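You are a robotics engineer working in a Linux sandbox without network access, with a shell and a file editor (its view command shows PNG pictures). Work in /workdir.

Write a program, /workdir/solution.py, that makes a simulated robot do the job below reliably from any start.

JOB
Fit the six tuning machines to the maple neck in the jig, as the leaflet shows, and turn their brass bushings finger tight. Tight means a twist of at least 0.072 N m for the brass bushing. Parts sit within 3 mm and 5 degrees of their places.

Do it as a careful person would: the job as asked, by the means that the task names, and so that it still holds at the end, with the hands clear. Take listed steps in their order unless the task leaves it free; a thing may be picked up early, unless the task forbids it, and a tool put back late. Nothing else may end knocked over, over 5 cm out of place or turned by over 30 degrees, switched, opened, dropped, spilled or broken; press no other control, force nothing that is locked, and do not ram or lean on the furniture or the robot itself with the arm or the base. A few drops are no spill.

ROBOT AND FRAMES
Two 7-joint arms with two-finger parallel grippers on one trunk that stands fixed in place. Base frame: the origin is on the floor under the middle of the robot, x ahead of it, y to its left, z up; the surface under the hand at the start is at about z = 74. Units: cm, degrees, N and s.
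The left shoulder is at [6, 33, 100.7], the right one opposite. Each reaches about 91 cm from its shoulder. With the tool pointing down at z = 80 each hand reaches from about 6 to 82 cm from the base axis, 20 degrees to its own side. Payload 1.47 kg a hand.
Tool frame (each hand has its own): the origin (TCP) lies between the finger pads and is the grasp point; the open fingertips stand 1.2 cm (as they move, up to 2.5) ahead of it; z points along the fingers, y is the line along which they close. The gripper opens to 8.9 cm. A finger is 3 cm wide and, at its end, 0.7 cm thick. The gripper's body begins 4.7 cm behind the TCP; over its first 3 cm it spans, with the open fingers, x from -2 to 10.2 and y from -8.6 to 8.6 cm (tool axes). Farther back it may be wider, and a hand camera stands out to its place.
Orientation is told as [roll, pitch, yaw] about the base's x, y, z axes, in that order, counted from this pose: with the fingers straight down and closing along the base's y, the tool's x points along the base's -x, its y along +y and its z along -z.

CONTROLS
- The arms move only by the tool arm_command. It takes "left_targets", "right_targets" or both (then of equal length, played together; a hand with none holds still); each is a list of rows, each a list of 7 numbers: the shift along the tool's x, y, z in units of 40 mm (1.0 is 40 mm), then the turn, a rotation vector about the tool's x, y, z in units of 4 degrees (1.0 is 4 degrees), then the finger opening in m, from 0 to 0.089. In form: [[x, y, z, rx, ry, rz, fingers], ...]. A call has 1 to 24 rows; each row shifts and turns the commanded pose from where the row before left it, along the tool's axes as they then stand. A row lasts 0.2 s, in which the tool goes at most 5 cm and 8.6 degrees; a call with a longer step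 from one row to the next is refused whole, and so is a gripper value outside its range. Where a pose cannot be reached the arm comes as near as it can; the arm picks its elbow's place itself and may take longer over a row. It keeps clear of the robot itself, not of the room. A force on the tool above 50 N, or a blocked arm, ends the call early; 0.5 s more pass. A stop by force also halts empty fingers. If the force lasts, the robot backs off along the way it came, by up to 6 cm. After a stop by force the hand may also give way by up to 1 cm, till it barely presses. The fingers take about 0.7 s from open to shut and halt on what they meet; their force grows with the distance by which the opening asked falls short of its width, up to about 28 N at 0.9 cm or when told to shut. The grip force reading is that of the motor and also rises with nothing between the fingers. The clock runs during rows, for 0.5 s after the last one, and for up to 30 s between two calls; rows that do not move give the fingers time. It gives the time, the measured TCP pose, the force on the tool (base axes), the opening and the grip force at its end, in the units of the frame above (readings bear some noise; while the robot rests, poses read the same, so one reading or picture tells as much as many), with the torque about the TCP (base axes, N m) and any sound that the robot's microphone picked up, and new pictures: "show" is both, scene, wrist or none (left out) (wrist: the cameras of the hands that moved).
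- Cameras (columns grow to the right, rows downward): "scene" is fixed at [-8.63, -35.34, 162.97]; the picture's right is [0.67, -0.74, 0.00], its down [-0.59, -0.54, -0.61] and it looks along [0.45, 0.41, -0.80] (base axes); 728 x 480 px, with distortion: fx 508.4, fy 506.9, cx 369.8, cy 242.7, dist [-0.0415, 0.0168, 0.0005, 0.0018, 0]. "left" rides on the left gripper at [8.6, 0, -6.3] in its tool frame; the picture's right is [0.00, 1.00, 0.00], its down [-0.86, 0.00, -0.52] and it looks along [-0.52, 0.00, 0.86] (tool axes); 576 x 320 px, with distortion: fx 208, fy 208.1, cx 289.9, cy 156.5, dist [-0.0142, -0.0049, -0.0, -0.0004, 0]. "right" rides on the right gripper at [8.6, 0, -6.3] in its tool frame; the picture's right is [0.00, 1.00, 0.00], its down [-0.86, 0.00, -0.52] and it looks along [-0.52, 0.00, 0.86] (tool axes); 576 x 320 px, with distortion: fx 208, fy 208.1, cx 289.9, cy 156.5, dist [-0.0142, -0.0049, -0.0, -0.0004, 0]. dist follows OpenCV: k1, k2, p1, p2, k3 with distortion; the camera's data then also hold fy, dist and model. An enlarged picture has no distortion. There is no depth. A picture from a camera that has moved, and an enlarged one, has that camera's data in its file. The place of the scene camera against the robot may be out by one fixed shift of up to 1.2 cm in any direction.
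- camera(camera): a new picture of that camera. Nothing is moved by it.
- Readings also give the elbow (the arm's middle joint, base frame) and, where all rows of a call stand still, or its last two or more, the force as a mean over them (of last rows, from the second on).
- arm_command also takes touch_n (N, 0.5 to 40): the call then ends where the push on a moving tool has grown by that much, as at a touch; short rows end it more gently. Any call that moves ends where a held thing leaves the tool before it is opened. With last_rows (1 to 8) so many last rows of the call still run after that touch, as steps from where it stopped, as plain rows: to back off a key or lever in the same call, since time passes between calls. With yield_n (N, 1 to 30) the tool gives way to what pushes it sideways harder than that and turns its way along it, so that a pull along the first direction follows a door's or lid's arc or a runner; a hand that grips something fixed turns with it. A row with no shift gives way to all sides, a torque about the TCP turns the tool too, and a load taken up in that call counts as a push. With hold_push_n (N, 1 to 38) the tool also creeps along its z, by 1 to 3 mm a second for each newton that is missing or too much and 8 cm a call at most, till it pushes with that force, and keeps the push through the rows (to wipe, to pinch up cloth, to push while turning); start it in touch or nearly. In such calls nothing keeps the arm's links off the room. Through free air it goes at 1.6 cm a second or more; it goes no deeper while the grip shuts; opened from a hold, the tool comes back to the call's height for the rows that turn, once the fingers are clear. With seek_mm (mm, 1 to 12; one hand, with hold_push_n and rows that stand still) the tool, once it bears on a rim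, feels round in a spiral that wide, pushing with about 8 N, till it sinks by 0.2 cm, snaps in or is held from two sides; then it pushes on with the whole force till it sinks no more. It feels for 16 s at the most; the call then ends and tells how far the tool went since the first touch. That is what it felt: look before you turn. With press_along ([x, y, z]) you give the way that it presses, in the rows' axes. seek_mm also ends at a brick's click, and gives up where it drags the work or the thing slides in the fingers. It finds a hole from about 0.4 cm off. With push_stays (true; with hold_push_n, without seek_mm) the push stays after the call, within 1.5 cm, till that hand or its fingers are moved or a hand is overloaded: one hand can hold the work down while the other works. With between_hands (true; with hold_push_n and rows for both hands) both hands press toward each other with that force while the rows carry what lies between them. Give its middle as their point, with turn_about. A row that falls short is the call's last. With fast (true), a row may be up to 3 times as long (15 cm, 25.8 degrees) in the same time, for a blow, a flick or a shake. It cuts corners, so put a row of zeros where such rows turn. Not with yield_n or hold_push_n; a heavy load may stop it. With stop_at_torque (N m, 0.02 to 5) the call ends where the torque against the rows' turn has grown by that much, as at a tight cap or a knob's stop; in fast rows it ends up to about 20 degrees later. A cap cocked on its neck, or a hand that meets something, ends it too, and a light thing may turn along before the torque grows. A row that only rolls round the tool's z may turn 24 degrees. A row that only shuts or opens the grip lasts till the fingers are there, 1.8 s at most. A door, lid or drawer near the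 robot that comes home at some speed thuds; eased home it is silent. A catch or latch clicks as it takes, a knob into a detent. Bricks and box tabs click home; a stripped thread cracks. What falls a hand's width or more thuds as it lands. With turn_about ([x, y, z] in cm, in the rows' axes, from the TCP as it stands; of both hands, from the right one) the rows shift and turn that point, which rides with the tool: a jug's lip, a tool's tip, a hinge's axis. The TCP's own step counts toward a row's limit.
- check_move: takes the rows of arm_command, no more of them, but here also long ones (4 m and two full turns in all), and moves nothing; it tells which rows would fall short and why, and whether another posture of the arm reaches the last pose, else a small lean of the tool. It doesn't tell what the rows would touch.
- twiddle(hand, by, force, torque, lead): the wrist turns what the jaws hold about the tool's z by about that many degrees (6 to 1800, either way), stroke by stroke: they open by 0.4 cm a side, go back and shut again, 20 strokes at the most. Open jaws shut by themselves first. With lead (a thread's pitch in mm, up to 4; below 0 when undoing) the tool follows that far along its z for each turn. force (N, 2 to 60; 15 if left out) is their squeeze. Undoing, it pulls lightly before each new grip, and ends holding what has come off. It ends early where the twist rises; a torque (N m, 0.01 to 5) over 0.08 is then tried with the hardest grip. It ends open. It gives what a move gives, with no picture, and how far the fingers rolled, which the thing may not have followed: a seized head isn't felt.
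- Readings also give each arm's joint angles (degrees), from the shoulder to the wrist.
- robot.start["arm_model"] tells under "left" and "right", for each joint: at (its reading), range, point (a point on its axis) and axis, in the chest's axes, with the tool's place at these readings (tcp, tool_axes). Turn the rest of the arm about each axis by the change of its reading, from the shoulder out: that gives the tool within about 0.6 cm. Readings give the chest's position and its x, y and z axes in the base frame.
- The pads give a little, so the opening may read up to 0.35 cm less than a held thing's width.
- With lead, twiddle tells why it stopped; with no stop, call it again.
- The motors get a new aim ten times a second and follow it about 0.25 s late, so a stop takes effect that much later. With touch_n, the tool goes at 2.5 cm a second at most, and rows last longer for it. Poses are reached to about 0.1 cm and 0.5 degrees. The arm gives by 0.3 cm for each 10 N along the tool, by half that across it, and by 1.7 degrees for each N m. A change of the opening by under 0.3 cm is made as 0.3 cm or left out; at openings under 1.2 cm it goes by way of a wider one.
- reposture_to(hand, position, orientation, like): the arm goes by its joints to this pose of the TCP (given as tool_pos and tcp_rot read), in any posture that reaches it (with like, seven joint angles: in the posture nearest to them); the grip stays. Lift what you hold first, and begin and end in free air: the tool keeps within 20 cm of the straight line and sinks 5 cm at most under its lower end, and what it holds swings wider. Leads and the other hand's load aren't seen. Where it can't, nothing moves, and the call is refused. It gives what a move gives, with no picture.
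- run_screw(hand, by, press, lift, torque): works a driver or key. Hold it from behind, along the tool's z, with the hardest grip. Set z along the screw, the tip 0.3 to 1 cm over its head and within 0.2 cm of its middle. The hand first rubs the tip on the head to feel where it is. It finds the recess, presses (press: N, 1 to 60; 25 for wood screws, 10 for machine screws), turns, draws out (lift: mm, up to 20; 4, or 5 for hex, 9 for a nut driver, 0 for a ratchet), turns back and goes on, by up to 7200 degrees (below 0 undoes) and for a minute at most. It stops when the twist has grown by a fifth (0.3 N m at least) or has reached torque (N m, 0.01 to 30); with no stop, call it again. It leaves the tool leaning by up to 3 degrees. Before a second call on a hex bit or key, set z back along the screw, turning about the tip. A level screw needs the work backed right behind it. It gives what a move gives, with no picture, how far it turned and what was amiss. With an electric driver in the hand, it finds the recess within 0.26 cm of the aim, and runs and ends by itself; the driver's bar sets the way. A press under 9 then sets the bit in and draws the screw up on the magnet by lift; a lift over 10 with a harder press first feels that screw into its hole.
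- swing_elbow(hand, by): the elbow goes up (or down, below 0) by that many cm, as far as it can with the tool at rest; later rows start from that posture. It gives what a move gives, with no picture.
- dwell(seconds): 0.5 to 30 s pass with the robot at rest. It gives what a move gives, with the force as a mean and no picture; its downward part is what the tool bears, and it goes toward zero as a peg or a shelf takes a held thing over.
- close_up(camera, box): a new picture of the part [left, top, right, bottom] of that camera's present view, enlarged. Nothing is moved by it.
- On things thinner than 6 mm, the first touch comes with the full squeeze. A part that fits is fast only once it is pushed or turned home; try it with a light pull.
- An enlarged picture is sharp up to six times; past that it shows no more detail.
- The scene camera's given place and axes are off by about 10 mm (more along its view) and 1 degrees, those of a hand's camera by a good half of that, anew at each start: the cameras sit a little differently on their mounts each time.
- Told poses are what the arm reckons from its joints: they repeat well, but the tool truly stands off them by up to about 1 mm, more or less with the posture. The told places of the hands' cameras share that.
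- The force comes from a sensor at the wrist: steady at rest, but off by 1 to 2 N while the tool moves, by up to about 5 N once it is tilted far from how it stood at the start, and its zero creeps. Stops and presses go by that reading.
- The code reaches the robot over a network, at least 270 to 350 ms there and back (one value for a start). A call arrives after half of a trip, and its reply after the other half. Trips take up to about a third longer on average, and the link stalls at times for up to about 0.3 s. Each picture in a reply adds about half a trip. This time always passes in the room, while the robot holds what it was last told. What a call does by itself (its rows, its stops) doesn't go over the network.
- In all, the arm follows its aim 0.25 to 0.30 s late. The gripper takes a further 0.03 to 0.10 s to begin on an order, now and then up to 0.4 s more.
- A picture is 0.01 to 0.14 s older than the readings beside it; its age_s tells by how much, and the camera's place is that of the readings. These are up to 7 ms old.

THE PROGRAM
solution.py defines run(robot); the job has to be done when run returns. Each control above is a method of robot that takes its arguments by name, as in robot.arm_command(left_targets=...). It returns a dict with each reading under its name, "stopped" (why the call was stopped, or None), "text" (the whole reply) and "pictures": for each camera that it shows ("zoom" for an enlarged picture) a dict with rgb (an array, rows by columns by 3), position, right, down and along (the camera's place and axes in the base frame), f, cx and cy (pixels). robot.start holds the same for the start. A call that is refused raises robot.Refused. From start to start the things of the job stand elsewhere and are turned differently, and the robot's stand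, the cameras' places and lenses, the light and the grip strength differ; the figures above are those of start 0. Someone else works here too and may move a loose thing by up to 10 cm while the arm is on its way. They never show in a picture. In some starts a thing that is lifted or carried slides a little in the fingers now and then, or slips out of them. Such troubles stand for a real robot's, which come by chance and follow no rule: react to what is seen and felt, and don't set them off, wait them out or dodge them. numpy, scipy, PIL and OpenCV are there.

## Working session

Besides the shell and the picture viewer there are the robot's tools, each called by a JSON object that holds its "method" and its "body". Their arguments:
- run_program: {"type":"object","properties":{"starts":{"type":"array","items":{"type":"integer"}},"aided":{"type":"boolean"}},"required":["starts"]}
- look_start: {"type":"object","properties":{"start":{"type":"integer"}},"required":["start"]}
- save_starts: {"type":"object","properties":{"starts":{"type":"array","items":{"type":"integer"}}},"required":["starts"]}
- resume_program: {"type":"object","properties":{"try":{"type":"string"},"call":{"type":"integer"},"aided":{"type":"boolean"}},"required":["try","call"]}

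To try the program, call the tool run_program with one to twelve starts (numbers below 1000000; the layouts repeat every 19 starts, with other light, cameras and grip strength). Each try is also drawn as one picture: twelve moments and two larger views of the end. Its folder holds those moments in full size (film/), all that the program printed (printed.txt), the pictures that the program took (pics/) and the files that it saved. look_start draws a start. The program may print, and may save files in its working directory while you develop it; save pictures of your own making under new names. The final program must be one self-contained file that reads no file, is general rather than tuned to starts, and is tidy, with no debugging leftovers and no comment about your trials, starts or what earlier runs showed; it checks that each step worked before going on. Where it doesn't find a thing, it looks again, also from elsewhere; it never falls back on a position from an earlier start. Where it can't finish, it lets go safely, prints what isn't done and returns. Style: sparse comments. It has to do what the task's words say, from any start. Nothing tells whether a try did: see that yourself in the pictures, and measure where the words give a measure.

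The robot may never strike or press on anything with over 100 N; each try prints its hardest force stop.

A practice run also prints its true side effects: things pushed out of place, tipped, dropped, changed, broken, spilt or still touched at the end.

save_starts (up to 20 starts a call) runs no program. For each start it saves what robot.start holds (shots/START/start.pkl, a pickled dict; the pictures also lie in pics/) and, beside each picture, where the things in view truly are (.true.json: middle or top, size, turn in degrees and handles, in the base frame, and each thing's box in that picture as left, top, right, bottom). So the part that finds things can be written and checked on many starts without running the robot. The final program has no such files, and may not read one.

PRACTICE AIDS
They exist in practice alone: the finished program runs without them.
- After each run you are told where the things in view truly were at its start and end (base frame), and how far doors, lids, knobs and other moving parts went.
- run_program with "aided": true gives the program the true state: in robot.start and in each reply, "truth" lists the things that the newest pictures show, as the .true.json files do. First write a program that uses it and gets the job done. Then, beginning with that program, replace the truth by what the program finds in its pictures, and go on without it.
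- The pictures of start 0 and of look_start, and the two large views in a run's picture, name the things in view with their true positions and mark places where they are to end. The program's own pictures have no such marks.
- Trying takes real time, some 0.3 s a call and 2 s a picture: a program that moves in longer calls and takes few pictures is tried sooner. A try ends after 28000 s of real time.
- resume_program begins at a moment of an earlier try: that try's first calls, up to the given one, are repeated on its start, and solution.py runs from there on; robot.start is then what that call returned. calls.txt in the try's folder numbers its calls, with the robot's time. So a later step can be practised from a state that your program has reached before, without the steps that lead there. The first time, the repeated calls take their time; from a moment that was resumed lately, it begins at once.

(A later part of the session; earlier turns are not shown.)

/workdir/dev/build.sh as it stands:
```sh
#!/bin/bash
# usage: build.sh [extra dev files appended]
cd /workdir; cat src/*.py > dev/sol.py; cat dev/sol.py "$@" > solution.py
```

```bash
cd /workdir && cat src/l_job.py; cat dev/spy.py dev/quick.py dev/drop.py dev/lg.sh
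```

```text
# ---------------------------------------------------------------- the job

# Heights over the neck's underside: of the posts' ends, and of a bushing where its thread takes.
POST_END, THREAD_START = FLOOR + POST_TOP - BED, 1.15
TWIST = 0.105  # N m: the 0.072 asked for, with a margin for the sensor
SEARCH_RADII = (0, 0.12, 0.22)


def hole_marks(eye):
    """The rim of a hole with a post in it, in the frame of the neck with its origin under that hole."""
    rim = marks_on(ring(0.524, HEAD_TOP, 30), DARK_INSIDE, 0.06)
    return rim[~covered(rim[:, :3], prism(ring(0.3, 0), HEAD_TOP, POST_END), eye, 0.05)]


def post_marks(eye):
    """The two edges of the chamfer at a post's end, in the same frame."""
    lower = marks_on(ring(0.3, POST_END - 0.2, 24), ANY_EDGE, 0.06)
    return np.vstack([marks_on(ring(0.205, POST_END), ANY_EDGE, 0.05), lower[lower[:, :2] @ unit(eye[:2]) > -0.12]])


class Job(Handler):
    def __init__(self, robot):
        super().__init__(robot)
        self.tight = set()

    def fitted(self, kind, place):
        return next((part for part in self.room.fitted(kind) if part.place == place), None)

    def sight_jig(self, arm, view, slack=0.1):
        things = [part for part in self.room.parts + [self.room.neck] if part is not arm.held]
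        near = [solid for part in things if norm(part.anchor - spot(arm.jig)) < 30 for solid in part.solids]
        if arm.held:
            near += solids_of(arm.held.kind.shape, arm.pose @ arm.grip)
        screens = [Solid(solid.corners, 0.12) for solid in near]
        jig, share = fit([view], jig_marks, arm.jig, [slack, slack, 0.003, 0.01, 0.01, 0.3], [0.2, 0.12, 0.08],
                         screens=screens)
        return jig if share > 0.5 else arm.jig

    # ---- tuning machines

    def fit_tuner(self, place):
        arm = self.fetch(Tuner, self.room.jig @ SEATS[place][None])
        part, seat = arm.held, arm.jig @ SEATS[place]
        arm.travel(shift(0, 0, 5) @ seat @ inv(arm.grip))
        self.gauge(arm, arm.snap(carry(arm.pose @ arm.grip, Tuner.middle), 10))
        arm.move(shift(0, 0, 4.6) @ seat @ inv(arm.grip))
        if arm.feel(shift(0, 0, 1.1) @ seat @ inv(arm.grip), 6, 0.5):
            self.missed = Tuner, spot(seat)
            raise Trouble("the tuning machine met something over its pocket")
        for radius in SEARCH_RADII:
            view = arm.snap(carry(seat, (0, 0.5, 1)), 13)
            self.gauge(arm, view)
            seat = self.sight_jig(arm, view) @ SEATS[place]
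            if self.insert(arm, seat, PLATE_TOP - FLOOR, 8, radius):
                break
            arm.rise(0.6)
        else:
            raise Trouble("the tuning machine does not go into its pocket")
        arm.release(Tuner.opening)
        arm.rise(3.5)
        if not self.seated(arm, arm.snap(part.middle, 13), place):
            part.failures = -2
            raise Trouble("the tuning machine is not down in its pocket")
        part.put(self.room.jig @ SEATS[place])
        part.place = place

    def seated(self, arm, view, place):
        seat = self.sight_jig(arm, view) @ SEATS[place]
        pose, share = best_fit([view], Tuner.marks, nearby(seat, view), [0.2, 0.2, 0.004, 2, 2, 4],
                               [0.25, 0.15, 0.1, 0.06], Tuner.middle)
        corners = np.array([[0, 0, 1.2], [0, 0, POST_TOP], Tuner.anchor])
        return share > 0.5 and norm(carry(pose, corners) - carry(seat, corners), axis=1).max() < 0.28

    def check_tuners(self):
        arm = self.use(self.right)
        arm.opening = 8.0
        view = arm.look(carry(arm.jig, (0, 0, PLATE_TOP)), 18, 90, 0, 20)
        for place in range(len(POSTS)):
            part = self.fitted(Tuner, place)
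            if not (self.seated(arm, view, place) or self.seated(arm, arm.look(part.middle, 17, 0, 0, 13), place)):
                part.place, part.failures = None, -2
                raise Trouble("a tuning machine has come out of its pocket")

    # ---- the neck

    def measure_neck(self, arm):
        """Look at both ends of the neck, which after a slip may lie askew on something."""
        room, neck = self.room, self.room.neck
        views = [arm.look(carry(neck.pose, (0, y, 2)), 23, 75, 10, 30) for y in (1, 45)]
        pose, share = fit(views, Neck.marks, neck.pose, [1, 1, 0.02, 0.02, 0.05, 3], [0.8, 0.5, 0.3, 0.15, 0.1],
                          Neck.middle, screens=room.furniture())
        if share > 0.85 and pose[2, 3] < room.jig[2, 3] + 0.5:
            neck.home = pose
        else:
            starts = [pose] + [neck.pose @ shift(step) for step in grid((0, -1.5, 1.5), (0, -1.5, 1.5), (0, 2))]
            pose, share = best_fit(views, Neck.marks, starts, [1.5, 1.5, 2, 4, 6, 4],
                                   [1.5, 1.0, 0.7, 0.5, 0.3, 0.15, 0.1], Neck.middle, axes=neck.pose)
        if share < 0.65:
            self.locate_neck()
            raise Trouble("the neck has moved")
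        neck.put(pose)

    def pick_neck(self):
        room, arm = self.room, self.use(self.left)
        self.measure_neck(arm)
        neck, pose, goal = room.neck, room.neck.pose, arm.jig @ shift(0, 0, BED)
        self.take_in(arm.look(neck.middle, 25, 90, 8, 30))
        holds = [tool_pose((0, BALANCE + y, z), 90) for z, y in sorted(
            grid((2.9, 3.3, 3.6), (0, -1, 1, -2, 2)), key=lambda o: 3 * o[0] + abs(o[1]))]
        hold = next((hold for hold in holds if arm.fits([pose @ hold], Neck.opening, room.solids(neck))
                     and arm.reaches(goal @ hold)), None)
        if hold is None:
            part = min(room.parts, key=lambda part: norm(part.middle - neck.middle))
            self.confirm(part)
            self.rearrange(part)
            raise Trouble(f"a {part.kind.name} was in the way of the fingers")
        arm.opening = Neck.opening
        arm.travel(shift(0, 0, 9) @ pose @ hold)
        pose, share = fit([arm.snap()], Neck.marks, pose, [0.3, 0.02, 0.02, 0.02, 0.02, 0.5], [0.5, 0.3, 0.15],
                          Neck.middle, axes=pose)
        if share < 0.6:
            raise Trouble("the neck has moved")
        neck.put(pose)
        arm.move(shift(0, 0, 3) @ pose @ hold)
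        if arm.feel(pose @ hold, 8, 0.5):
            raise Trouble("the fingers met something beside the neck")
        arm.grasp(neck, pose @ hold)
        arm.rise(2)

    def sight_neck(self, watcher):
        """The held neck's pose, from the holder's view of its board and the watcher's view of its head."""
        arm, neck = self.left, self.room.neck
        neck.put(arm.pose @ arm.grip)
        head = watcher.snap(carry(self.room.jig, (0, 0, 7)), 24)
        head.told = arm.jig @ inv(self.sight_jig(watcher, head)) @ head.told
        views = [head, arm.snap(carry(neck.pose, (0, BALANCE, BOARD_TOP)), 14)]
        for reaches in ([0.5, 0.3, 0.15, 0.1], [1.5, 1.0, 0.7, 0.5, 0.3, 0.15, 0.1]):
            pose, share = fit(views, Neck.marks, neck.pose, [0.3, 0.5, 0.5, 2, 0.5, 1], reaches, Neck.middle)
            if share > 0.6:
                arm.grip = inv(arm.pose) @ pose
                return
        raise Trouble("the neck cannot be made out over the jig")

    def lay_neck(self):
        arm, watcher, room = self.left, self.right, self.room
        if carry(inv(room.jig) @ room.neck.pose, NECK[0])[:, 2].min() > 1:
            self.pick_neck()
            self.set_down(arm)
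        self.check_tuners()
        self.pick_neck()
        neck, bed = room.neck, arm.jig @ shift(0, 0, BED)
        arm.travel(shift(0, 0, 7) @ bed @ inv(arm.grip))
        neck.put(arm.pose @ arm.grip)
        watcher.opening = 8.0
        watcher.look(carry(room.jig, (0, 1, 7)), 20, 90, 12, 24)
        self.sight_neck(watcher)
        arm.move(shift(0, 0, 4.6) @ bed @ inv(arm.grip))
        self.sight_neck(watcher)
        if arm.feel(shift(0, 0, 3.0) @ bed @ inv(arm.grip), 8, 0.25):
            raise Trouble("the neck met something on its way down")
        self.sight_neck(watcher)
        arm.move(shift(0, 0, 3.0) @ bed @ inv(arm.grip))
        arm.feel(shift(0, 0, -0.5) @ bed @ inv(arm.grip), 9, 0.2)
        if (inv(bed) @ arm.pose @ arm.grip @ shift(Neck.middle))[2, 3] > BOARD_TOP + 0.45:
            arm.rise(3)
            raise Trouble("the neck does not go down over the posts")
        arm.release(Neck.opening + 0.6)
        arm.rise(8)
        view = watcher.snap(carry(room.jig, (0, 0, 5)), 24)
        bed = self.sight_jig(watcher, view) @ shift(0, 0, BED)
        pose, share = fit([view], Neck.marks, bed, [0.3, 0.3, 0.5, 1, 1, 1], [0.4, 0.25, 0.15, 0.1], screens=[
            solid for part in room.parts if part.place is not None for solid in solids_of(CHROME[1:2], part.pose, 0.05)])
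        if share < 0.5 or norm(spot(inv(bed) @ pose)) > 0.3:
            neck.put(pose)
            raise Trouble("the neck does not lie in the jig")
        neck.put(room.jig @ inv(bed @ shift(0, 0, -BED)) @ pose)
        neck.place = 0

    # ---- bushings

    def fit_bushing(self, place):
        self.tighten(self.fitted(Bushing, place) or self.start_bushing(place))
        self.tight.add(place)

    def start_bushing(self, place):
        """Slide a bushing over a post, down to the thread."""
        hole, spins = shift(*POSTS[place], BED), np.array([yawed(angle) for angle in range(0, 360, 15)])
        arm = self.fetch(Bushing, self.room.jig @ hole @ shift(0, 0, THREAD_START + 0.4) @ spins)
        part, post = arm.held, arm.jig @ hole
        poses = post @ shift(0, 0, THREAD_START + 0.4) @ spins @ inv(arm.grip)
        rooms = arm.leeway(poses, Bushing.opening, self.room.solids(part))
        spin = spins[np.argmax([min(room, 0.4) - abs(arm.wrist(T) - arm.wrist(arm.aim)) / 1000
                                for room, T in zip(rooms, poses)])]

        for radius in SEARCH_RADII:
            arm.travel(post @ shift(0, 0, POST_END + 1.6) @ spin @ inv(arm.grip))
            view = arm.snap(carry(post, (0, 0, POST_END)), 8)
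            self.gauge(arm, view)
            post = self.sight_post(arm, view, post)
            if self.insert(arm, post @ shift(0, 0, THREAD_START) @ spin, POST_END - THREAD_START, 4, radius):
                break
            arm.rise(1.6)
        else:
            raise Trouble("the bushing does not go over the post")
        arm.release(Bushing.opening)
        part.put(post @ shift(0, 0, THREAD_START) @ spin)
        part.place = place
        arm.rise(3)
        return part

    def sight_post(self, arm, view, post):
        screens = solids_of(BRASS, arm.pose @ arm.grip, 0.05)
        slack = [0.2, 0.2, 0.003, 0.01, 0.01, 0.1]
        hole, share = fit([view], hole_marks, post, slack, [0.2, 0.12, 0.07], screens=screens)
        starts = [shift(x, y) @ (hole if share > 0.5 else post) for x, y in grid(*[(0, -0.1, 0.1)] * 2)]
        end, share = best_fit([view], post_marks, starts, slack, [0.07, 0.05, 0.04], screens=screens)
        return end if share > 0.6 else starts[0]

    def sight_bushing(self, arm, part):
        """Look at a bushing on its post; returns how far its flange is above the neck, if it is there."""
        view = arm.snap(part.middle, 8)
        head = arm.jig[2, 3] + BED + HEAD_TOP
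        post = solids_of(CHROME[1:2], shift(part.pose[0, 3], part.pose[1, 3], arm.jig[2, 3] + FLOOR))[0]

        def marks(eye):
            rows = Bushing.marks(eye)
            return rows[(rows[:, 2] > 0.83) & ~post.hides(carry(part.pose, rows[:, :3]), spot(view.camera), 0.03)]

        starts = [raised(part.pose, head + gap - FLANGE_FOOT) @ yawed(spin)
                  for gap, spin in grid((0, 0.3, 0.6, 1.0), Bushing.spins)]
        pose, share = best_fit([view], marks, starts, [0.02, 0.02, 0.5, 0.5, 0.5, 15], [0.25, 0.15, 0.1, 0.06],
                               Bushing.middle)
        if share < 0.6:
            return None
        part.put(pose)
        return pose[2, 3] + FLANGE_FOOT - head

    def sweep(self, arm, axis):
        """The longest run of tool yaws, from high to low, through which the hand can roll about a post."""
        yaws = bearing(axis - arm.shoulder) + 180 + np.arange(135, -136, -15)
        free = arm.leeway([held_at(axis, yaw) for yaw in yaws], Bushing.opening, self.room.furniture()) > 0.3
        labels, _ = ndimage.label(free)
        return yaws[free & (labels == np.bincount(labels, free).argmax())]

    def tighten(self, part):
        """Run a bushing down by its hexagon, stroke by stroke, and twist it tight."""
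        arms = [arm for arm in self.arms if len(self.sweep(arm, part.middle)) > 9]
        if not arms:
            raise Stuck("no hand can turn a bushing there")
        arm = min(arms, key=lambda arm: norm(spot(arm.pose) - part.middle))
        yaws, (x, y, _) = self.sweep(arm, part.middle), spot(part.pose)
        head = arm.jig[2, 3] + BED + HEAD_TOP

        def yaw():
            return yaws.mean() + wrap(tool_angles(arm.aim)[0] - yaws.mean())

        arm.opening = Bushing.opening
        for side in (np.clip(yaw(), yaws[-1], yaws[0]), yaws[1], yaws[-2]):
            self.use(arm).travel(held_at((x, y, head + 3.2), side))
            gap = self.sight_bushing(arm, part)
            if gap is not None:
                break
        else:
            self.forget(part)
            raise Trouble("the bushing is not on its post")
        head, corner = arm.touch(held_at((x, y, head), side), 0.5), bearing(part.pose[:3, 0])
        arm.rise(0.5)

        def regrip(start):
            T = held_at((x, y, head + gap + FLANGE_TOP - FLANGE_FOOT + 0.06), start)
            if arm.roll(Bushing.opening, yaw() - start, then=[T]):
                raise Trouble("the open fingers met something beside the bushing")

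        for _ in range(4500 // int(np.ptp(yaws) - 60)):
            start = yaws[0] - (yaws[0] - corner) % 60
            regrip(start)
            stopped = arm.roll(0.6, start - yaws[-1] - 25, stop_at_torque=0.07)
            gap, width = max(gap - PITCH * (start - yaw()) / 360, 0), arm.read("grip_width")
            if not FLATS - 0.15 < width < FLATS + 0.25:
                gap += 0.08 * np.sign(width - FLATS)
            elif stopped and gap < 0.3:
                regrip(yaw() + 60 * (yaw() < yaws[-1] + 80))
                if arm.twist(TWIST):
                    break
            corner = yaw()
        else:
            raise Trouble("the bushing does not come tight")
        arm.opening = Bushing.opening
        part.put(shift(x, y, head - FLANGE_FOOT) @ yawed(yaw()))
        arm.rise(3)
        gap = self.sight_bushing(arm, part)
        if gap is None or gap > 0.25:
            raise Trouble("the bushing is not down on the neck")

    def to_do(self):
        """The steps that are left, in the leaflet's order: (name, method, arguments)."""
        places = range(len(POSTS))
        steps = [] if self.ready else [("finding the things", self.get_bearings)]
        steps += [(f"tuning machine {k + 1}", self.fit_tuner, k) for k in places if not self.fitted(Tuner, k)]
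        steps += [] if self.ready and self.room.neck.place is not None else [("the neck", self.lay_neck)]
        return steps + [(f"bushing {k + 1}", self.fit_bushing, k) for k in places if k not in self.tight]

    def attempt(self, step, *arguments):
        try:
            self.find_missed()
            step(*arguments)
        except (Trouble, self.robot.Refused) as trouble:
            print(f"{trouble}; trying again")
            for arm in self.arms:
                for remedy in (self.recover, self.recover, self.recover, self.unload):
                    with contextlib.suppress(Trouble, self.robot.Refused):
                        remedy(arm)
                    if not arm.held:
                        break
                else:
                    raise Stuck(f"there is no safe place for the {arm.held.kind.name}")


def run(robot):
    job, tries = Job(robot), collections.Counter()
    try:
        while job.to_do():
            name, *step = job.to_do()[0]
            tries[name] += 1
            if tries[name] > 10:
                raise Stuck(f"{name} failed again and again")
            job.attempt(*step)
    except Stuck as reason:
        print(f"{reason}; not done: {', '.join(step[0] for step in job.to_do())}")
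    for arm in job.arms:
        with contextlib.suppress(Trouble, robot.Refused):
            arm.park()
# ---- dev logging
import pickle, time, traceback, sys, builtins
_LOGF=open('log.txt','a',buffering=1); _PICS=open('pics.pkl','ab'); _ST={'clock':0,'n':0,'truth':None,'t0':time.time()}
def log(*a): builtins.print('%4.0f'%_ST['clock'],*a,file=_LOGF)
def print(*a):
    log('PRINT',*a); builtins.print('%.0f'%_ST['clock'],*a)
def pz(T): return '%s y%.1f t%.1f'%(spot(T).round(2),bearing(T[:3,0]),tilt(T))
_note=Arm.note
def note_spy(self,reply,aim=None):
    r=_note(self,reply,aim); _ST['clock']=reply['clock']
    extra=[l for l in reply['text'].split('\n') if not l.startswith(('left_','right_','chest','clock')) and 'joints allow' not in l]
    miss=(spot(self.pose)-spot(aim)).round(2) if aim is not None else ''
    log('   mv',self.name[0],spot(self.pose).round(2),tool_angles(self.pose).round(1),'u%.0f'%self.wrist(self.pose),'J',*np.round(self.read('joint angles')).astype(int),'w',self.read('grip_width'),'F',self.read('ft_force'),'M',self.read('wrist_torque'),'miss',miss,extra or '')
    return r
Arm.note=note_spy
_view=View.__init__
def view_spy(self,picture,eye,opening):
    _view(self,picture,eye,opening); _ST['n']+=1; self.n=_ST['n']
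    p=dict(picture); p['rgb']=cv2.imencode('.jpg',p['rgb'],[1,97,cv2.IMWRITE_JPEG_SAMPLING_FACTOR,cv2.IMWRITE_JPEG_SAMPLING_FACTOR_444])[1]
    who=[f.name for f in traceback.extract_stack()[-6:-1] if f.name not in('snap','look','<listcomp>','attempt')]
    pickle.dump(dict(n=self.n,picture=p,eye=dict(vars(eye)),opening=opening,who=who,truth=_ST['truth'],clock=_ST['clock']),_PICS); _PICS.flush()
    log('  pic',self.n,who[-1])
View.__init__=view_spy
_fit=fit
def _logfit(who,views,marks_of,T,P,s,about,k):
    ax=k.get('axes',np.eye(4))[:3,:3]
    log('  fit',who,[v.n for v in views],'%.2f'%s,pz(P),'d',((carry(P,about)-carry(T,about))@ax).round(2),(rotvec(P@inv(T))@ax).round(1))
    pickle.dump(dict(fit=who,views=[v.n for v in views],T=T,P=P,share=s,errors=[v.eye.error.copy() for v in views],told=[v.told for v in views],marks=[marks_of(carry(inv(P),spot(v.camera))) for v in views]),_PICS); _PICS.flush()
def fit(views,marks_of,T,slack,reaches,about=(0,0,0),**k):
    P,s=_fit(views,marks_of,T,slack,reaches,about,**k); who=traceback.extract_stack()[-2].name
    if who not in('identify','<genexpr>','<listcomp>'): _logfit(who,views,marks_of,T,P,s,about,k)
    return P,s
_best_fit=best_fit
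def best_fit(views,marks_of,starts,slack,reaches,about=(0,0,0),**k):
    P,s=_best_fit(views,marks_of,starts,slack,reaches,about,**k)
    if traceback.extract_stack()[-2].name!='identify': _logfit(traceback.extract_stack()[-2].name,views,marks_of,starts[0],P,s,about,k)
    return P,s
_identify=identify
def identify(views,kind,point,known):
    P,s=_identify(views,kind,point,known)
    log('  identify',kind.name,[v.n for v in views],'%.2f'%s,pz(P) if P is not None else None,'foot %.2f'%foot(kind.shape,P) if P is not None else '')
    if P is not None: pickle.dump(dict(fit='identify',views=[v.n for v in views],T=P,P=P,share=s,errors=[v.eye.error.copy() for v in views],told=[v.told for v in views],marks=[kind.marks(carry(inv(P),spot(v.camera))) for v in views]),_PICS)
    return P,s
class Tap:
    def __init__(self,robot): self._r=robot; self.calls=0
    def __getattr__(self,name):
        a=getattr(self._r,name)
        if name in('start','Refused') or not callable(a): return a
        def call(**k):
            self.calls+=1; r=a(**k)
            if r.get('truth') and name in('camera','close_up'):
                _ST['truth']=r['truth']
                hand=[(t['name'][:4],t['centre'],t['yaw'],t['tilt']) for t in r['truth'] if t['name'][0] in 'tbm' and t['foot_top_z'][0]>75.2 and (t['name'][0]!='t' or t['foot_top_z'][0]>76.5 or t['tilt']>1)]
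                if hand: log('  truth',*hand)
            return r
        return call
_persist=Job.attempt
def persist_spy(self,step,*a,**k):
    log('STEP',step.__name__,a,'call',self.robot.calls,'real %.0f'%(time.time()-_ST['t0']))
    try:
        st=dict(room=self.room,missed=self.missed,ready=self.ready,tight=self.tight,arms={m.name:{k:v for k,v in vars(m).items() if k not in('robot','reading','first_view')} for m in self.arms})
        open('state_%d.txt'%self.robot.calls,'w').write(freeze(st))
    except Exception as e: log('state',e)
    if STOP_AT and STOP_AT==(step.__name__,*a): raise Stuck('dev stop')
    r=_persist(self,step,*a,**k)
    if step.__name__=='get_bearings' and self.ready:
        for m in self.arms: log('CAL',m.name,m.eye.error.round(2),pz(m.jig))
        log('PARTS',[(p.kind.name[0],p.middle[:2].round(1).tolist(),round(p.score,2)) for p in self.room.parts],'clutter',[(s.corners.min(0).round().tolist(),s.corners.max(0).round().tolist()) for s in self.room.clutter])
    return r
Job.attempt=persist_spy
import io,base64,zlib
class _P(pickle.Pickler):
    def persistent_id(self,o): return o.__name__ if isinstance(o,type) and o.__name__ in('Room','Part','Solid','Eye','Tuner','Bushing','Neck') else None
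    def reducer_override(self,o):
        if type(o).__name__ in('Room','Part','Solid','Eye'): return (object.__new__,(type(o),),dict(vars(o)))
        return NotImplemented
class _U(pickle.Unpickler):
    def persistent_load(self,n): return globals()[n]
def freeze(o): b=io.BytesIO(); _P(b).dump(o); return base64.b64encode(zlib.compress(b.getvalue())).decode()
def thaw(s): return _U(io.BytesIO(zlib.decompress(base64.b64decode(s)))).load()
STOP_AT=None; STATE=None
_init=Job.__init__
def init_spy(self,robot):
    if STATE is None: return _init(self,robot)
    st=thaw(STATE); self.robot=robot; self.room,self.missed,self.ready,self.tight=st['room'],st['missed'],st['ready'],st['tight']
    for n,v in st['arms'].items():
        a=Arm.__new__(Arm); vars(a).update(v); a.robot=robot; a.reading=robot.start
        if n+'_tool_pos' not in robot.start: a.reading=robot.dwell(seconds=0.5)
        setattr(self,n,a)
    self.arms=(self.left,self.right)
Job.__init__=init_spy
_run=run
def run(robot):
    np.set_printoptions(suppress=True,linewidth=200)
    try: _run(Tap(robot))
    finally: log('END real %.0f'%(time.time()-_ST['t0'])); builtins.print('clock %.0f real %.0f'%(_ST['clock'],time.time()-_ST['t0']))
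# ---- dev: tighten one bushing only
_tighten=Job.tighten
QUICK=(0,); PROBE=False
def tighten_quick(self,part):
    if part.place not in QUICK: return
    _tighten(self,part)
    if PROBE:
        arm=min(self.arms,key=lambda a:norm(spot(a.pose)-part.middle))
        def truth():
            r=self.robot.close_up(camera=arm.name,box=[240,120,336,174])
            return [(t['yaw'],t['centre'][2]) for t in r.get('truth',[]) if t['name'][0]=='b' and norm(np.array(t['centre'])-part.middle)<1.5]
        log('PROBE before',truth())
        arm.move(shift(0,0,-3)@arm.aim); arm.fingers(0); log('PROBE shut',arm.read('wrist_torque'),truth())
        for k in range(16):
            arm.send([arm.aim@yawed(2)]*3); log('PROBE',tool_angles(arm.pose)[0].round(1),arm.read('wrist_torque'),arm.read('grip_width'),truth())
            if arm.read('wrist_torque')[2]<-0.15: break
        arm.fingers(2.3); arm.rise(3); log('PROBE after',truth())
Job.tighten=tighten_quick
# ---- dev: imitate slips by opening the fingers on the way
DROP={'fit_tuner':6,'start_bushing':6,'lay_neck':0}; NEAR=0.3; TIPPED=0.7
_rng=None; _travel=Arm.travel; _dropped=set()
def travel_drop(self,T):
    global _rng
    fr=sys._getframe(1); who=fr.f_code.co_name; key=(who,fr.f_locals.get('place'))
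    if not self.held or DROP.get(who,0)<=0 or key in _dropped: return _travel(self,T)
    if _rng is None: _rng=np.random.default_rng(int(abs(self.robot.start['left_tool_pos'][0]*1000+self.pose[0,3]*100)))
    _dropped.add(key); DROP[who]-=1
    if who!='lay_neck' and _rng.random()<TIPPED:
        P=shift(0,0,_rng.uniform(3,6))@self.aim
        for k in range(30):
            Q=shift(spot(P))@turn(heading(_rng.uniform(0,360))*_rng.uniform(40,60))@attitude(P)
            if self.reaches(Q) and clearance([Q],self.boxes(),self.room.solids(self.held)+self.room.table())[0]>1:
                self.move(P,Q); break
        self.fingers(self.read('grip_width')+1.2); self.fingers(0); log('DROP tipped',self.held.kind.name,spot(self.pose).round(1))
        self.glide(shift(0,0,2)@P)
        raise Trouble('dev drop')
    stops=self.way_to(T); poses=[]; last=self.aim
    for s in stops: poses+=self.course(last,s,2.5); last=s
    d=np.array([norm((spot(P)-spot(T))[:2]) for P in poses])
    k=int(np.argmax(d<_rng.uniform(5,17))) if _rng.random()<NEAR else int(_rng.uniform(0,0.8)*len(poses))
    k=min(max(k-1,0),len(poses)-1)
    all_=poses[:k+3]; first=max(len(all_)-24,0)
    if first: self.follow(all_[:first])
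    steps=[inv(a)@b for a,b in zip([self.aim]+all_[first:],all_[first:])]
    wide=self.read('grip_width')+1.0
    rows=[[*map(float,np.r_[spot(s),rotvec(s)].round(5)/4),(wide if i+first>=k else 0)/100] for i,s in enumerate(steps)]
    self.note(self.robot.arm_command(**{self.name+'_targets':rows}),all_[-1])
    self.fingers(wide); self.fingers(0); log('DROP',self.held.kind.name,spot(self.pose).round(1),'from jig',(spot(self.pose)-spot(self.room.jig))[:2].round(1))
    raise Trouble('dev drop')
Arm.travel=travel_drop
#!/bin/bash
# lg.sh run from to [nomv]
awk -v a=$2 -v b=$3 '$1>=a && $1<=b' /workdir/runs/$1/log.txt | { [ -n "$4" ] && grep -v '   mv' || cat; } | sed -e 's/J [-0-9 ]*w/w/' -e 's/; the commanded.*//' -e "s/('mapl'[^)]*) *//" -e 's/stopped in row/row/' -e 's/  */ /g' | grep -v 'truth *$' | cut -c1-190
```

```bash
cd /workdir && cp -r src bak/src_0510 && echo "DROP={'fit_tuner':3,'start_bushing':4,'lay_neck':0}; NEAR=0.6; TIPPED=0.4" > /tmp/o.py && dev/build.sh dev/spy.py dev/quick.py dev/drop.py /tmp/o.py && python -m py_compile solution.py
```

```text
(no output)
```

{"method": "run_program", "body": {"starts": [214,234], "aided": true}}

```text
start 214: the program ran to its end; ended at 1624 s after 762 calls; force stops 0; side effects: none; picture: runs/030_start214/film.png
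truly, at the start (base frame, cm): maple neck middle [33.4, 26.3, 75.4], turned -85.0 degrees; tuning machine middle [42.1, -14.8, 75.9], turned -48.0 degrees; tuning machine middle [35.1, -31.1, 75.9], turned 154.0 degrees; tuning machine middle [43.5, -31.1, 75.9], turned -98.0 degrees; tuning machine middle [60.9, -12.4, 75.9], turned 10.0 degrees; tuning machine middle [51.8, -13.0, 75.9], turned -68.0 degrees; tuning machine middle [44.1, -7.8, 75.9], turned 109.0 degrees; brass bushing middle [59.0, -25.8, 74.7], turned 73.0 degrees; brass bushing middle [38.7, -23.4, 74.7], turned 5.0 degrees; brass bushing middle [42.6, -19.8, 74.7], turned -178.0 degrees; brass bushing middle [30.3, -22.2, 74.7], turned 42.0 degrees; brass bushing middle [52.9, -5.9, 74.7], turned 167.0 degrees; brass bushing middle [30.3, -9.0, 75.7], turned 97.0 degrees; small peg board middle [33.7, -10.4, 74.9], turned -90.0 degrees; leaflet middle [68.9, 14.3, 87.3], turned -93.0 degrees
truly, at the end (base frame, cm): maple neck middle [48.5, 24.6, 79.0], turned -90.0 degrees; tuning machine middle [52.1, -0.9, 78.3], turned -90.0 degrees; tuning machine middle [44.9, -0.4, 78.3], turned 90.0 degrees; tuning machine middle [44.9, 3.4, 78.3], turned 89.0 degrees; tuning machine middle [44.9, 7.2, 78.3], turned 90.0 degrees; brass bushing middle [78.4, -27.7, 74.7], turned -56.0 degrees; brass bushing middle [50.6, 3.2, 79.5], turned 30.0 degrees; brass bushing middle [46.4, 3.1, 79.5], turned 154.0 degrees; brass bushing middle [50.6, -0.7, 79.5], turned 47.0 degrees; brass bushing middle [46.4, 7.0, 79.5], turned 102.0 degrees; brass bushing middle [50.6, 7.0, 78.9], turned 66.0 degrees
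242 dev drop; trying again
397 dev drop; trying again
505 dev drop; trying again
742 a bushing has moved; trying again
751 a bushing is not where it was; trying again
822 dev drop; trying again
989 dev drop; trying again
1065 dev drop; trying again
1204 dev drop; trying again
1519 a bushing cannot be got at; trying again
1529 a bushing cannot be got at; trying again
1540 a bushing cannot be got at; trying again
1550 a bushing cannot be got at; trying again
1560 a bushing cannot be got at; trying again
1570 a bushing cannot be got at; trying again
1580 a bushing cannot be got at; trying again
1590 a bushing cannot be got at; trying again
1600 a bushing cannot be got at; trying again
1610 a bushing cannot be got at; trying again
1618 bushing 6 failed again and again; not done: bushing 6
clock 1624 real 1521

start 234: the program ran to its end; ended at 3322 s after 1464 calls; force stops 0; side effects: none; picture: runs/030_start234/film.png
truly, at the start (base frame, cm): maple neck middle [31.6, 26.6, 75.4], turned 80.0 degrees; tuning machine middle [45.8, -20.3, 75.9], turned 82.0 degrees; tuning machine middle [44.7, -31.7, 75.9], turned 117.0 degrees; tuning machine middle [41.7, -41.0, 75.9], turned -154.0 degrees; tuning machine middle [27.9, -39.5, 75.9], turned 148.0 degrees; tuning machine middle [61.9, -28.6, 75.9], turned -13.0 degrees; tuning machine middle [53.6, -34.7, 75.9], turned 101.0 degrees; brass bushing middle [57.5, -22.7, 74.7], turned 27.0 degrees; brass bushing middle [32.7, -7.6, 74.7], turned -35.0 degrees; brass bushing middle [53.6, -24.4, 74.7], turned -117.0 degrees; brass bushing middle [42.0, -25.2, 74.7], turned 55.0 degrees; brass bushing middle [26.3, -24.0, 75.7], turned -108.0 degrees; brass bushing middle [28.5, -12.8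, 74.7], turned 82.0 degrees; leaflet middle [62.3, 5.2, 87.3], turned -90.0 degrees; small peg board middle [26.1, -27.7, 74.9], turned -90.0 degrees
truly, at the end (base frame, cm): maple neck middle [43.5, 14.6, 79.0], turned -90.0 degrees; tuning machine middle [39.9, -10.4, 78.3], turned 89.0 degrees; tuning machine middle [47.1, -3.3, 78.3], turned -93.0 degrees; tuning machine middle [47.1, -10.9, 78.3], turned -89.0 degrees; tuning machine middle [39.9, -2.8, 78.3], turned 89.0 degrees; tuning machine middle [39.9, -6.6, 78.3], turned 89.0 degrees; tuning machine middle [47.1, -7.1, 78.3], turned -90.0 degrees; brass bushing middle [45.6, -6.9, 79.5], turned 45.0 degrees; brass bushing middle [45.6, -3.0, 78.9], turned -76.0 degrees; brass bushing middle [41.4, -6.9, 79.5], turned -90.0 degrees; brass bushing middle [38.4, -19.5, 74.7], turned 115.0 degrees; brass bushing middle [45.6, -10.6, 79.5], turned -105.0 degrees; brass bushing middle [41.4, -3.0, 79.5], turned 180.0 degrees; small peg board middle [26.1, -27.7, 74.9], turned -90.0 degrees; leaflet middle [62.3, 5.2, 87.3], turned -90.0 degrees
224 dev drop; trying again
312 dev drop; trying again
429 dev drop; trying again
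839 dev drop; trying again
1029 dev drop; trying again
1232 a bushing would not stand upright; trying again
1291 dev drop; trying again
1415 dev drop; trying again
1648 a bushing would not stand upright; trying again
2021 a bushing would not stand upright; trying again
2147 the left arm did not get where it was sent (it fell short); trying again
2402 a bushing would not stand upright; trying again
2634 a bushing would not stand upright; trying again
2661 a bushing has moved; trying again
2672 a bushing is not where it was; trying again
2935 a bushing would not stand upright; trying again
3116 a bushing would not stand upright; trying again
3311 a bushing would not stand upright; trying again
3316 the left arm did not get where it was sent (it fell short); trying again
3319 bushing 6 failed again and again; not done: bushing 6
clock 3322 real 3273
```

```bash
cd /workdir && dev/lg.sh 030_start214 1190 1530 nomv | head -80
```

```text
1201 DROP tipped bushing [ 53.6 -12.3 85. ]
1204 PRINT dev drop; trying again
1205 STEP fit_bushing (3,) call 562 real 1107
1210 truth ('bras', [50.6, 3.2, 79.5], 30.0, 0) ('bras', [50.6, -0.6, 79.5], 47.0, 0) ('bras', [50.6, 7.0, 78.9], 66.0, 0)
1210 pic 166 glances
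1212 truth ('bras', [50.6, 3.2, 79.5], 30.0, 0) ('bras', [50.6, -0.6, 79.5], 47.0, 0) ('bras', [50.6, 7.0, 78.9], 66.0, 0)
1212 pic 167 inspect
1216 truth ('bras', [50.6, 3.2, 79.5], 30.0, 0) ('bras', [50.6, -0.6, 79.5], 47.0, 0) ('bras', [50.6, 7.0, 78.9], 66.0, 0)
1216 pic 168 inspect
1216 identify bushing [167, 168] 0.88 [57.56 -8.69 74.44] y-61.3 t71.1 foot 73.98
1228 truth ('bras', [50.6, 3.2, 79.5], 30.0, 0) ('bras', [50.6, -0.6, 79.5], 47.0, 0) ('bras', [50.6, 7.0, 78.9], 66.0, 0)
1228 pic 169 glances
1231 truth ('bras', [50.6, 3.2, 79.5], 30.0, 0) ('bras', [50.6, -0.6, 79.5], 47.0, 0) ('bras', [50.6, 7.0, 78.9], 66.0, 0)
1231 pic 170 glances
1235 truth ('bras', [50.6, 3.2, 79.5], 30.0, 0) ('bras', [50.6, -0.6, 79.5], 47.0, 0) ('bras', [50.6, 7.0, 78.9], 66.0, 0)
1235 pic 171 glances
1240 truth ('bras', [50.6, 3.2, 79.5], 30.0, 0) ('bras', [50.6, -0.6, 79.5], 47.0, 0) ('bras', [50.6, 7.0, 78.9], 66.0, 0)
1240 pic 172 inspect
1243 truth ('bras', [50.6, 3.2, 79.5], 30.0, 0) ('bras', [50.6, -0.6, 79.5], 47.0, 0) ('bras', [50.6, 7.0, 78.9], 66.0, 0)
1243 pic 173 inspect
1243 identify bushing [172, 173] 0.88 [57.54 -8.68 74.44] y-60.4 t71.1 foot 73.98
1264 truth ('bras', [50.6, 3.2, 79.5], 30.0, 0) ('bras', [50.6, -0.6, 79.5], 47.0, 0) ('bras', [50.6, 7.0, 78.9], 66.0, 0)
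1264 pic 174 pick
1264 fit pick [174] 0.94 [57.56 -8.67 74.47] y-62.9 t71.1 d [ 0.01 0.04 -0. ] [-0. 0. -2.5]
1299 truth ('bras', [50.6, 3.2, 79.5], 30.0, 0) ('bras', [50.6, -0.6, 79.5], 47.0, 0) ('bras', [50.6, 7.0, 78.9], 66.0, 0)
1299 pic 175 inspect
1306 truth ('bras', [50.6, 3.2, 79.5], 30.0, 0) ('bras', [50.6, -0.6, 79.5], 47.0, 0) ('bras', [50.6, 7.0, 78.9], 66.0, 0)
1306 pic 176 inspect
1306 identify bushing [175, 176] 0.95 [ 43.17 -12.26 74.01] y52.1 t0.8 foot 74.00
1310 truth ('bras', [50.6, 3.2, 79.5], 30.0, 0) ('bras', [50.6, -0.6, 79.5], 47.0, 0) ('bras', [50.6, 7.0, 78.9], 66.0, 0)
1310 pic 177 pick
1310 fit pick [177] 1.00 [ 43.17 -12.25 74.01] y51.8 t0.0 d [-0.01 0.01 -0. ] [-0. 0. -0.3]
1320 truth ('bras', [50.6, 3.2, 79.5], 30.0, 0) ('bras', [50.6, -0.6, 79.5], 47.0, 0) ('bras', [46.4, 6.9, 82.6], 86.0, 0) ('bras', [50.6, 7.0, 78.9], 66.0, 0)
1320 pic 178 start_bushing
1320 fit gauge [178] 1.00 [46.31 6.87 81.95] y57.2 t0.6 d [ 0.04 -0. 0. ] [-0. -0.3 2.7]
1320 fit sight_post [178] 0.95 [46.36 6.91 77.61] y-0.1 t0.0 d [0.04 0.03 0. ] [0. 0. 0.]
1320 fit sight_post [178] 0.96 [46.27 6.95 77.61] y-0.1 t0.0 d [-0.09 0.04 -0. ] [ 0. -0. -0.]
1328 STEP fit_bushing (4,) call 613 real 1214
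1332 truth ('bras', [50.6, 3.2, 79.5], 30.0, 0) ('bras', [50.6, -0.6, 79.5], 47.0, 0) ('bras', [46.4, 7.0, 79.5], 102.0, 0) ('bras', [50.6, 7.0, 78.9], 66.0, 0)
1332 pic 179 inspect
1336 truth ('bras', [50.6, 3.2, 79.5], 30.0, 0) ('bras', [50.6, -0.6, 79.5], 47.0, 0) ('bras', [46.4, 7.0, 79.5], 102.0, 0) ('bras', [50.6, 7.0, 78.9], 66.0, 0)
1336 pic 180 inspect
1336 identify bushing [179, 180] 0.95 [ 56.64 -21.82 75.56] y-79.0 t178.0 foot 74.03
1344 truth ('bras', [50.6, 3.2, 79.5], 30.0, 0) ('bras', [50.6, -0.6, 79.5], 47.0, 0) ('bras', [46.4, 7.0, 79.5], 102.0, 0) ('bras', [50.6, 7.0, 78.9], 66.0, 0)
1344 pic 181 pick
1344 fit pick [181] 1.00 [ 56.63 -21.77 75.51] y-81.4 t180.0 d [ 0.02 0.04 -0. ] [ 0. 0. -2.4]
1369 truth ('bras', [50.6, 3.2, 79.5], 30.0, 0) ('bras', [50.6, -0.6, 79.5], 47.0, 0) ('bras', [46.4, 7.0, 79.5], 102.0, 0) ('bras', [50.6, 7.0, 78.9], 66.0, 0)
1369 pic 182 inspect
1372 truth ('bras', [50.6, 3.2, 79.5], 30.0, 0) ('bras', [50.6, -0.6, 79.5], 47.0, 0) ('bras', [46.4, 7.0, 79.5], 102.0, 0) ('bras', [50.6, 7.0, 78.9], 66.0, 0)
1372 pic 183 inspect
1372 identify bushing [182, 183] 0.92 [ 53.89 -13.12 74.93] y-161.7 t100.5 foot 73.98
1381 truth ('bras', [50.6, 3.2, 79.5], 30.0, 0) ('bras', [50.6, -0.6, 79.5], 47.0, 0) ('bras', [46.4, 7.0, 79.5], 102.0, 0) ('bras', [50.6, 7.0, 78.9], 66.0, 0)
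1381 pic 184 pick
1381 fit pick [184] 1.00 [ 53.9 -13.11 74.96] y-161.9 t100.5 d [ 0.01 0.01 -0. ] [ 0. 0. -0.2]
1400 truth ('bras', [50.6, 3.2, 79.5], 30.0, 0) ('bras', [50.6, -0.6, 79.5], 47.0, 0) ('bras', [46.4, 7.0, 79.5], 102.0, 0) ('bras', [50.6, 7.0, 78.9], 66.0, 0)
1400 pic 185 inspect
1404 truth ('bras', [50.6, 3.2, 79.5], 30.0, 0) ('bras', [50.6, -0.6, 79.5], 47.0, 0) ('bras', [46.4, 7.0, 79.5], 102.0, 0) ('bras', [50.6, 7.0, 78.9], 66.0, 0)
1404 pic 186 inspect
1404 identify bushing [185, 186] 0.97 [ 52.55 -10.31 75.52] y85.0 t179.1 foot 74.01
1412 truth ('bras', [50.6, 3.2, 79.5], 30.0, 0) ('bras', [50.6, -0.6, 79.5], 47.0, 0) ('bras', [46.4, 7.0, 79.5], 102.0, 0) ('bras', [50.6, 7.0, 78.9], 66.0, 0)
1412 pic 187 pick
1412 fit pick [187] 1.00 [ 52.55 -10.35 75.51] y85.9 t180.0 d [-0.01 -0.03 -0. ] [-0. 0. 0.9]
1431 truth ('bras', [50.6, 3.2, 79.5], 30.0, 0) ('bras', [50.6, -0.6, 79.5], 47.0, 0) ('bras', [46.4, 7.0, 79.5], 102.0, 0) ('bras', [50.6, 7.0, 78.9], 66.0, 0)
1431 pic 188 inspect
1435 truth ('bras', [50.6, 3.2, 79.5], 30.0, 0) ('bras', [50.6, -0.6, 79.5], 47.0, 0) ('bras', [46.4, 7.0, 79.5], 102.0, 0) ('bras', [50.6, 7.0, 78.9], 66.0, 0)
1435 pic 189 inspect
1435 identify bushing [188, 189] 0.95 [ 53.88 -13.58 74.47] y-159.8 t71.0 foot 74.01
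1443 truth ('bras', [50.6, 3.2, 79.5], 30.0, 0) ('bras', [50.6, -0.6, 79.5], 47.0, 0) ('bras', [46.4, 7.0, 79.5], 102.0, 0) ('bras', [50.6, 7.0, 78.9], 66.0, 0)
1443 pic 190 pick
1443 fit pick [190] 0.96 [ 53.9 -13.57 74.47] y-159.9 t71.0 d [ 0.02 0.01 -0. ] [ 0. 0. -0.1]
1462 truth ('bras', [50.6, 3.2, 79.5], 30.0, 0) ('bras', [50.6, -0.6, 79.5], 47.0, 0) ('bras', [46.4, 7.0, 79.5], 102.0, 0) ('bras', [50.6, 7.0, 78.9], 66.0, 0)
1462 pic 191 inspect
1466 truth ('bras', [50.6, 3.2, 79.5], 30.0, 0) ('bras', [50.6, -0.6, 79.5], 47.0, 0) ('bras', [46.4, 7.0, 79.5], 102.0, 0) ('bras', [50.6, 7.0, 78.9], 66.0, 0)
1466 pic 192 inspect
1466 identify bushing [191, 192] 0.99 [ 53.52 -12.24 74.01] y46.1 t0.7 foot 74.00
1469 truth ('bras', [50.6, 3.2, 79.5], 30.0, 0) ('bras', [50.6, -0.6, 79.5], 47.0, 0) ('bras', [46.4, 7.0, 79.5], 102.0, 0) ('bras', [50.6, 7.0, 78.9], 66.0, 0)
1469 pic 193 pick
1469 fit pick [193] 1.00 [ 53.5 -12.22 74.01] y45.8 t0.0 d [-0.02 0. -0. ] [-0. 0. -0.3]
1479 truth ('bras', [50.6, 3.2, 79.5], 30.0, 0) ('bras', [46.3, 3.0, 82.5], 157.0, 0) ('bras', [50.6, -0.6, 79.5], 47.0, 0) ('bras', [46.4, 7.0, 79.5], 102.0, 0) ('bras', [50.6, 7.0, 78.9], 
1479 pic 194 start_bushing
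```

```bash
cd /workdir && dev/lg.sh 030_start234 1020 1700 nomv | grep -E "STEP|identify|DROP|PRINT" | head -80
```

```text
1027 DROP tipped bushing [ 53.6 -24.6 84.4]
1029 PRINT dev drop; trying again
1030 STEP fit_bushing (1,) call 481 real 983
1044 identify bushing [138, 139] 0.98 [ 63.62 -18.95 74.79] y-4.4 t94.0 foot 73.95
1054 identify bushing [140, 141] 0.95 [ 38.11 -27.89 74.82] y-178.8 t94.0 foot 73.98
1082 identify bushing [143, 144] 0.90 [ 36.09 -22.69 74.48] y-172.2 t70.1 foot 74.04
1114 identify bushing [146, 147] 0.95 [ 36.04 -22.25 74.82] y-174.4 t94.2 foot 73.97
1146 identify bushing [149, 150] 0.98 [ 36.09 -22.85 74.41] y-167.6 t70.9 foot 73.95
1177 identify bushing [152, 153] 0.95 [ 35.32 -22.19 74.85] y175.6 t94.9 foot 73.99
1206 identify bushing [155, 156] 0.99 [ 36.19 -22.7 74.47] y-160.4 t70.9 foot 74.01
1232 PRINT a bushing would not stand upright; trying again
1235 STEP fit_bushing (1,) call 574 real 1165
1242 identify bushing [158, 159] 0.98 [ 57.52 -22.77 74.01] y56.6 t0.4 foot 74.01
1269 STEP fit_bushing (2,) call 590 real 1193
1277 identify bushing [162, 163] 0.95 [ 26.28 -23.98 75.06] y43.9 t0.5 foot 75.05
1291 DROP bushing [ 37.8 -15.9 84.3] from jig [-5.7 -9.1]
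1291 PRINT dev drop; trying again
1295 STEP fit_bushing (2,) call 606 real 1218
1313 identify bushing [167, 168] 0.99 [ 32.35 -19.85 74.02] y45.4 t0.1 foot 74.02
1321 identify bushing [169, 170] 0.99 [ 32.33 -19.82 74.07] y44.2 t0.2 foot 74.07
1342 STEP fit_bushing (3,) call 631 real 1264
1349 identify bushing [173, 174] 0.91 [30.43 -9.8 74.48] y-5.7 t70.5 foot 74.03
1401 identify bushing [176, 177] 0.99 [ 40.78 -19.45 74.06] y56.9 t0.4 foot 74.06
1415 DROP bushing [ 41.1 -12.4 84.8] from jig [-2.4 -5.5]
1415 PRINT dev drop; trying again
1419 STEP fit_bushing (3,) call 665 real 1340
1440 identify bushing [181, 182] 0.99 [ 41.09 -18.74 74.03] y-175.6 t0.1 foot 74.03
1448 identify bushing [183, 184] 0.99 [ 41.11 -18.72 74.07] y124.6 t0.3 foot 74.07
1469 STEP fit_bushing (4,) call 690 real 1383
1475 identify bushing [187, 188] 1.00 [ 36.89 -22.3 74.84] y-167.3 t94.5 foot 73.99
1503 identify bushing [190, 191] 0.98 [ 36.12 -22.74 74.46] y-166.1 t70.7 foot 74.00
1534 identify bushing [193, 194] 0.99 [ 36.07 -22.34 74.84] y-179.6 t93.8 foot 73.99
1562 identify bushing [196, 197] 0.98 [ 36.19 -22.78 74.46] y-166.3 t70.7 foot 74.01
1593 identify bushing [199, 200] 0.87 [ 35.72 -22.02 75.1 ] y-178.5 t110.0 foot 74.01
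1622 identify bushing [202, 203] 0.98 [ 35.77 -22.89 74.47] y-162.4 t71.0 foot 74.01
1648 PRINT a bushing would not stand upright; trying again
1651 STEP fit_bushing (4,) call 776 real 1548
1659 identify bushing [205, 206] 0.82 [ 63.62 -19.03 74.77] y-9.3 t96.3 foot 73.89
```

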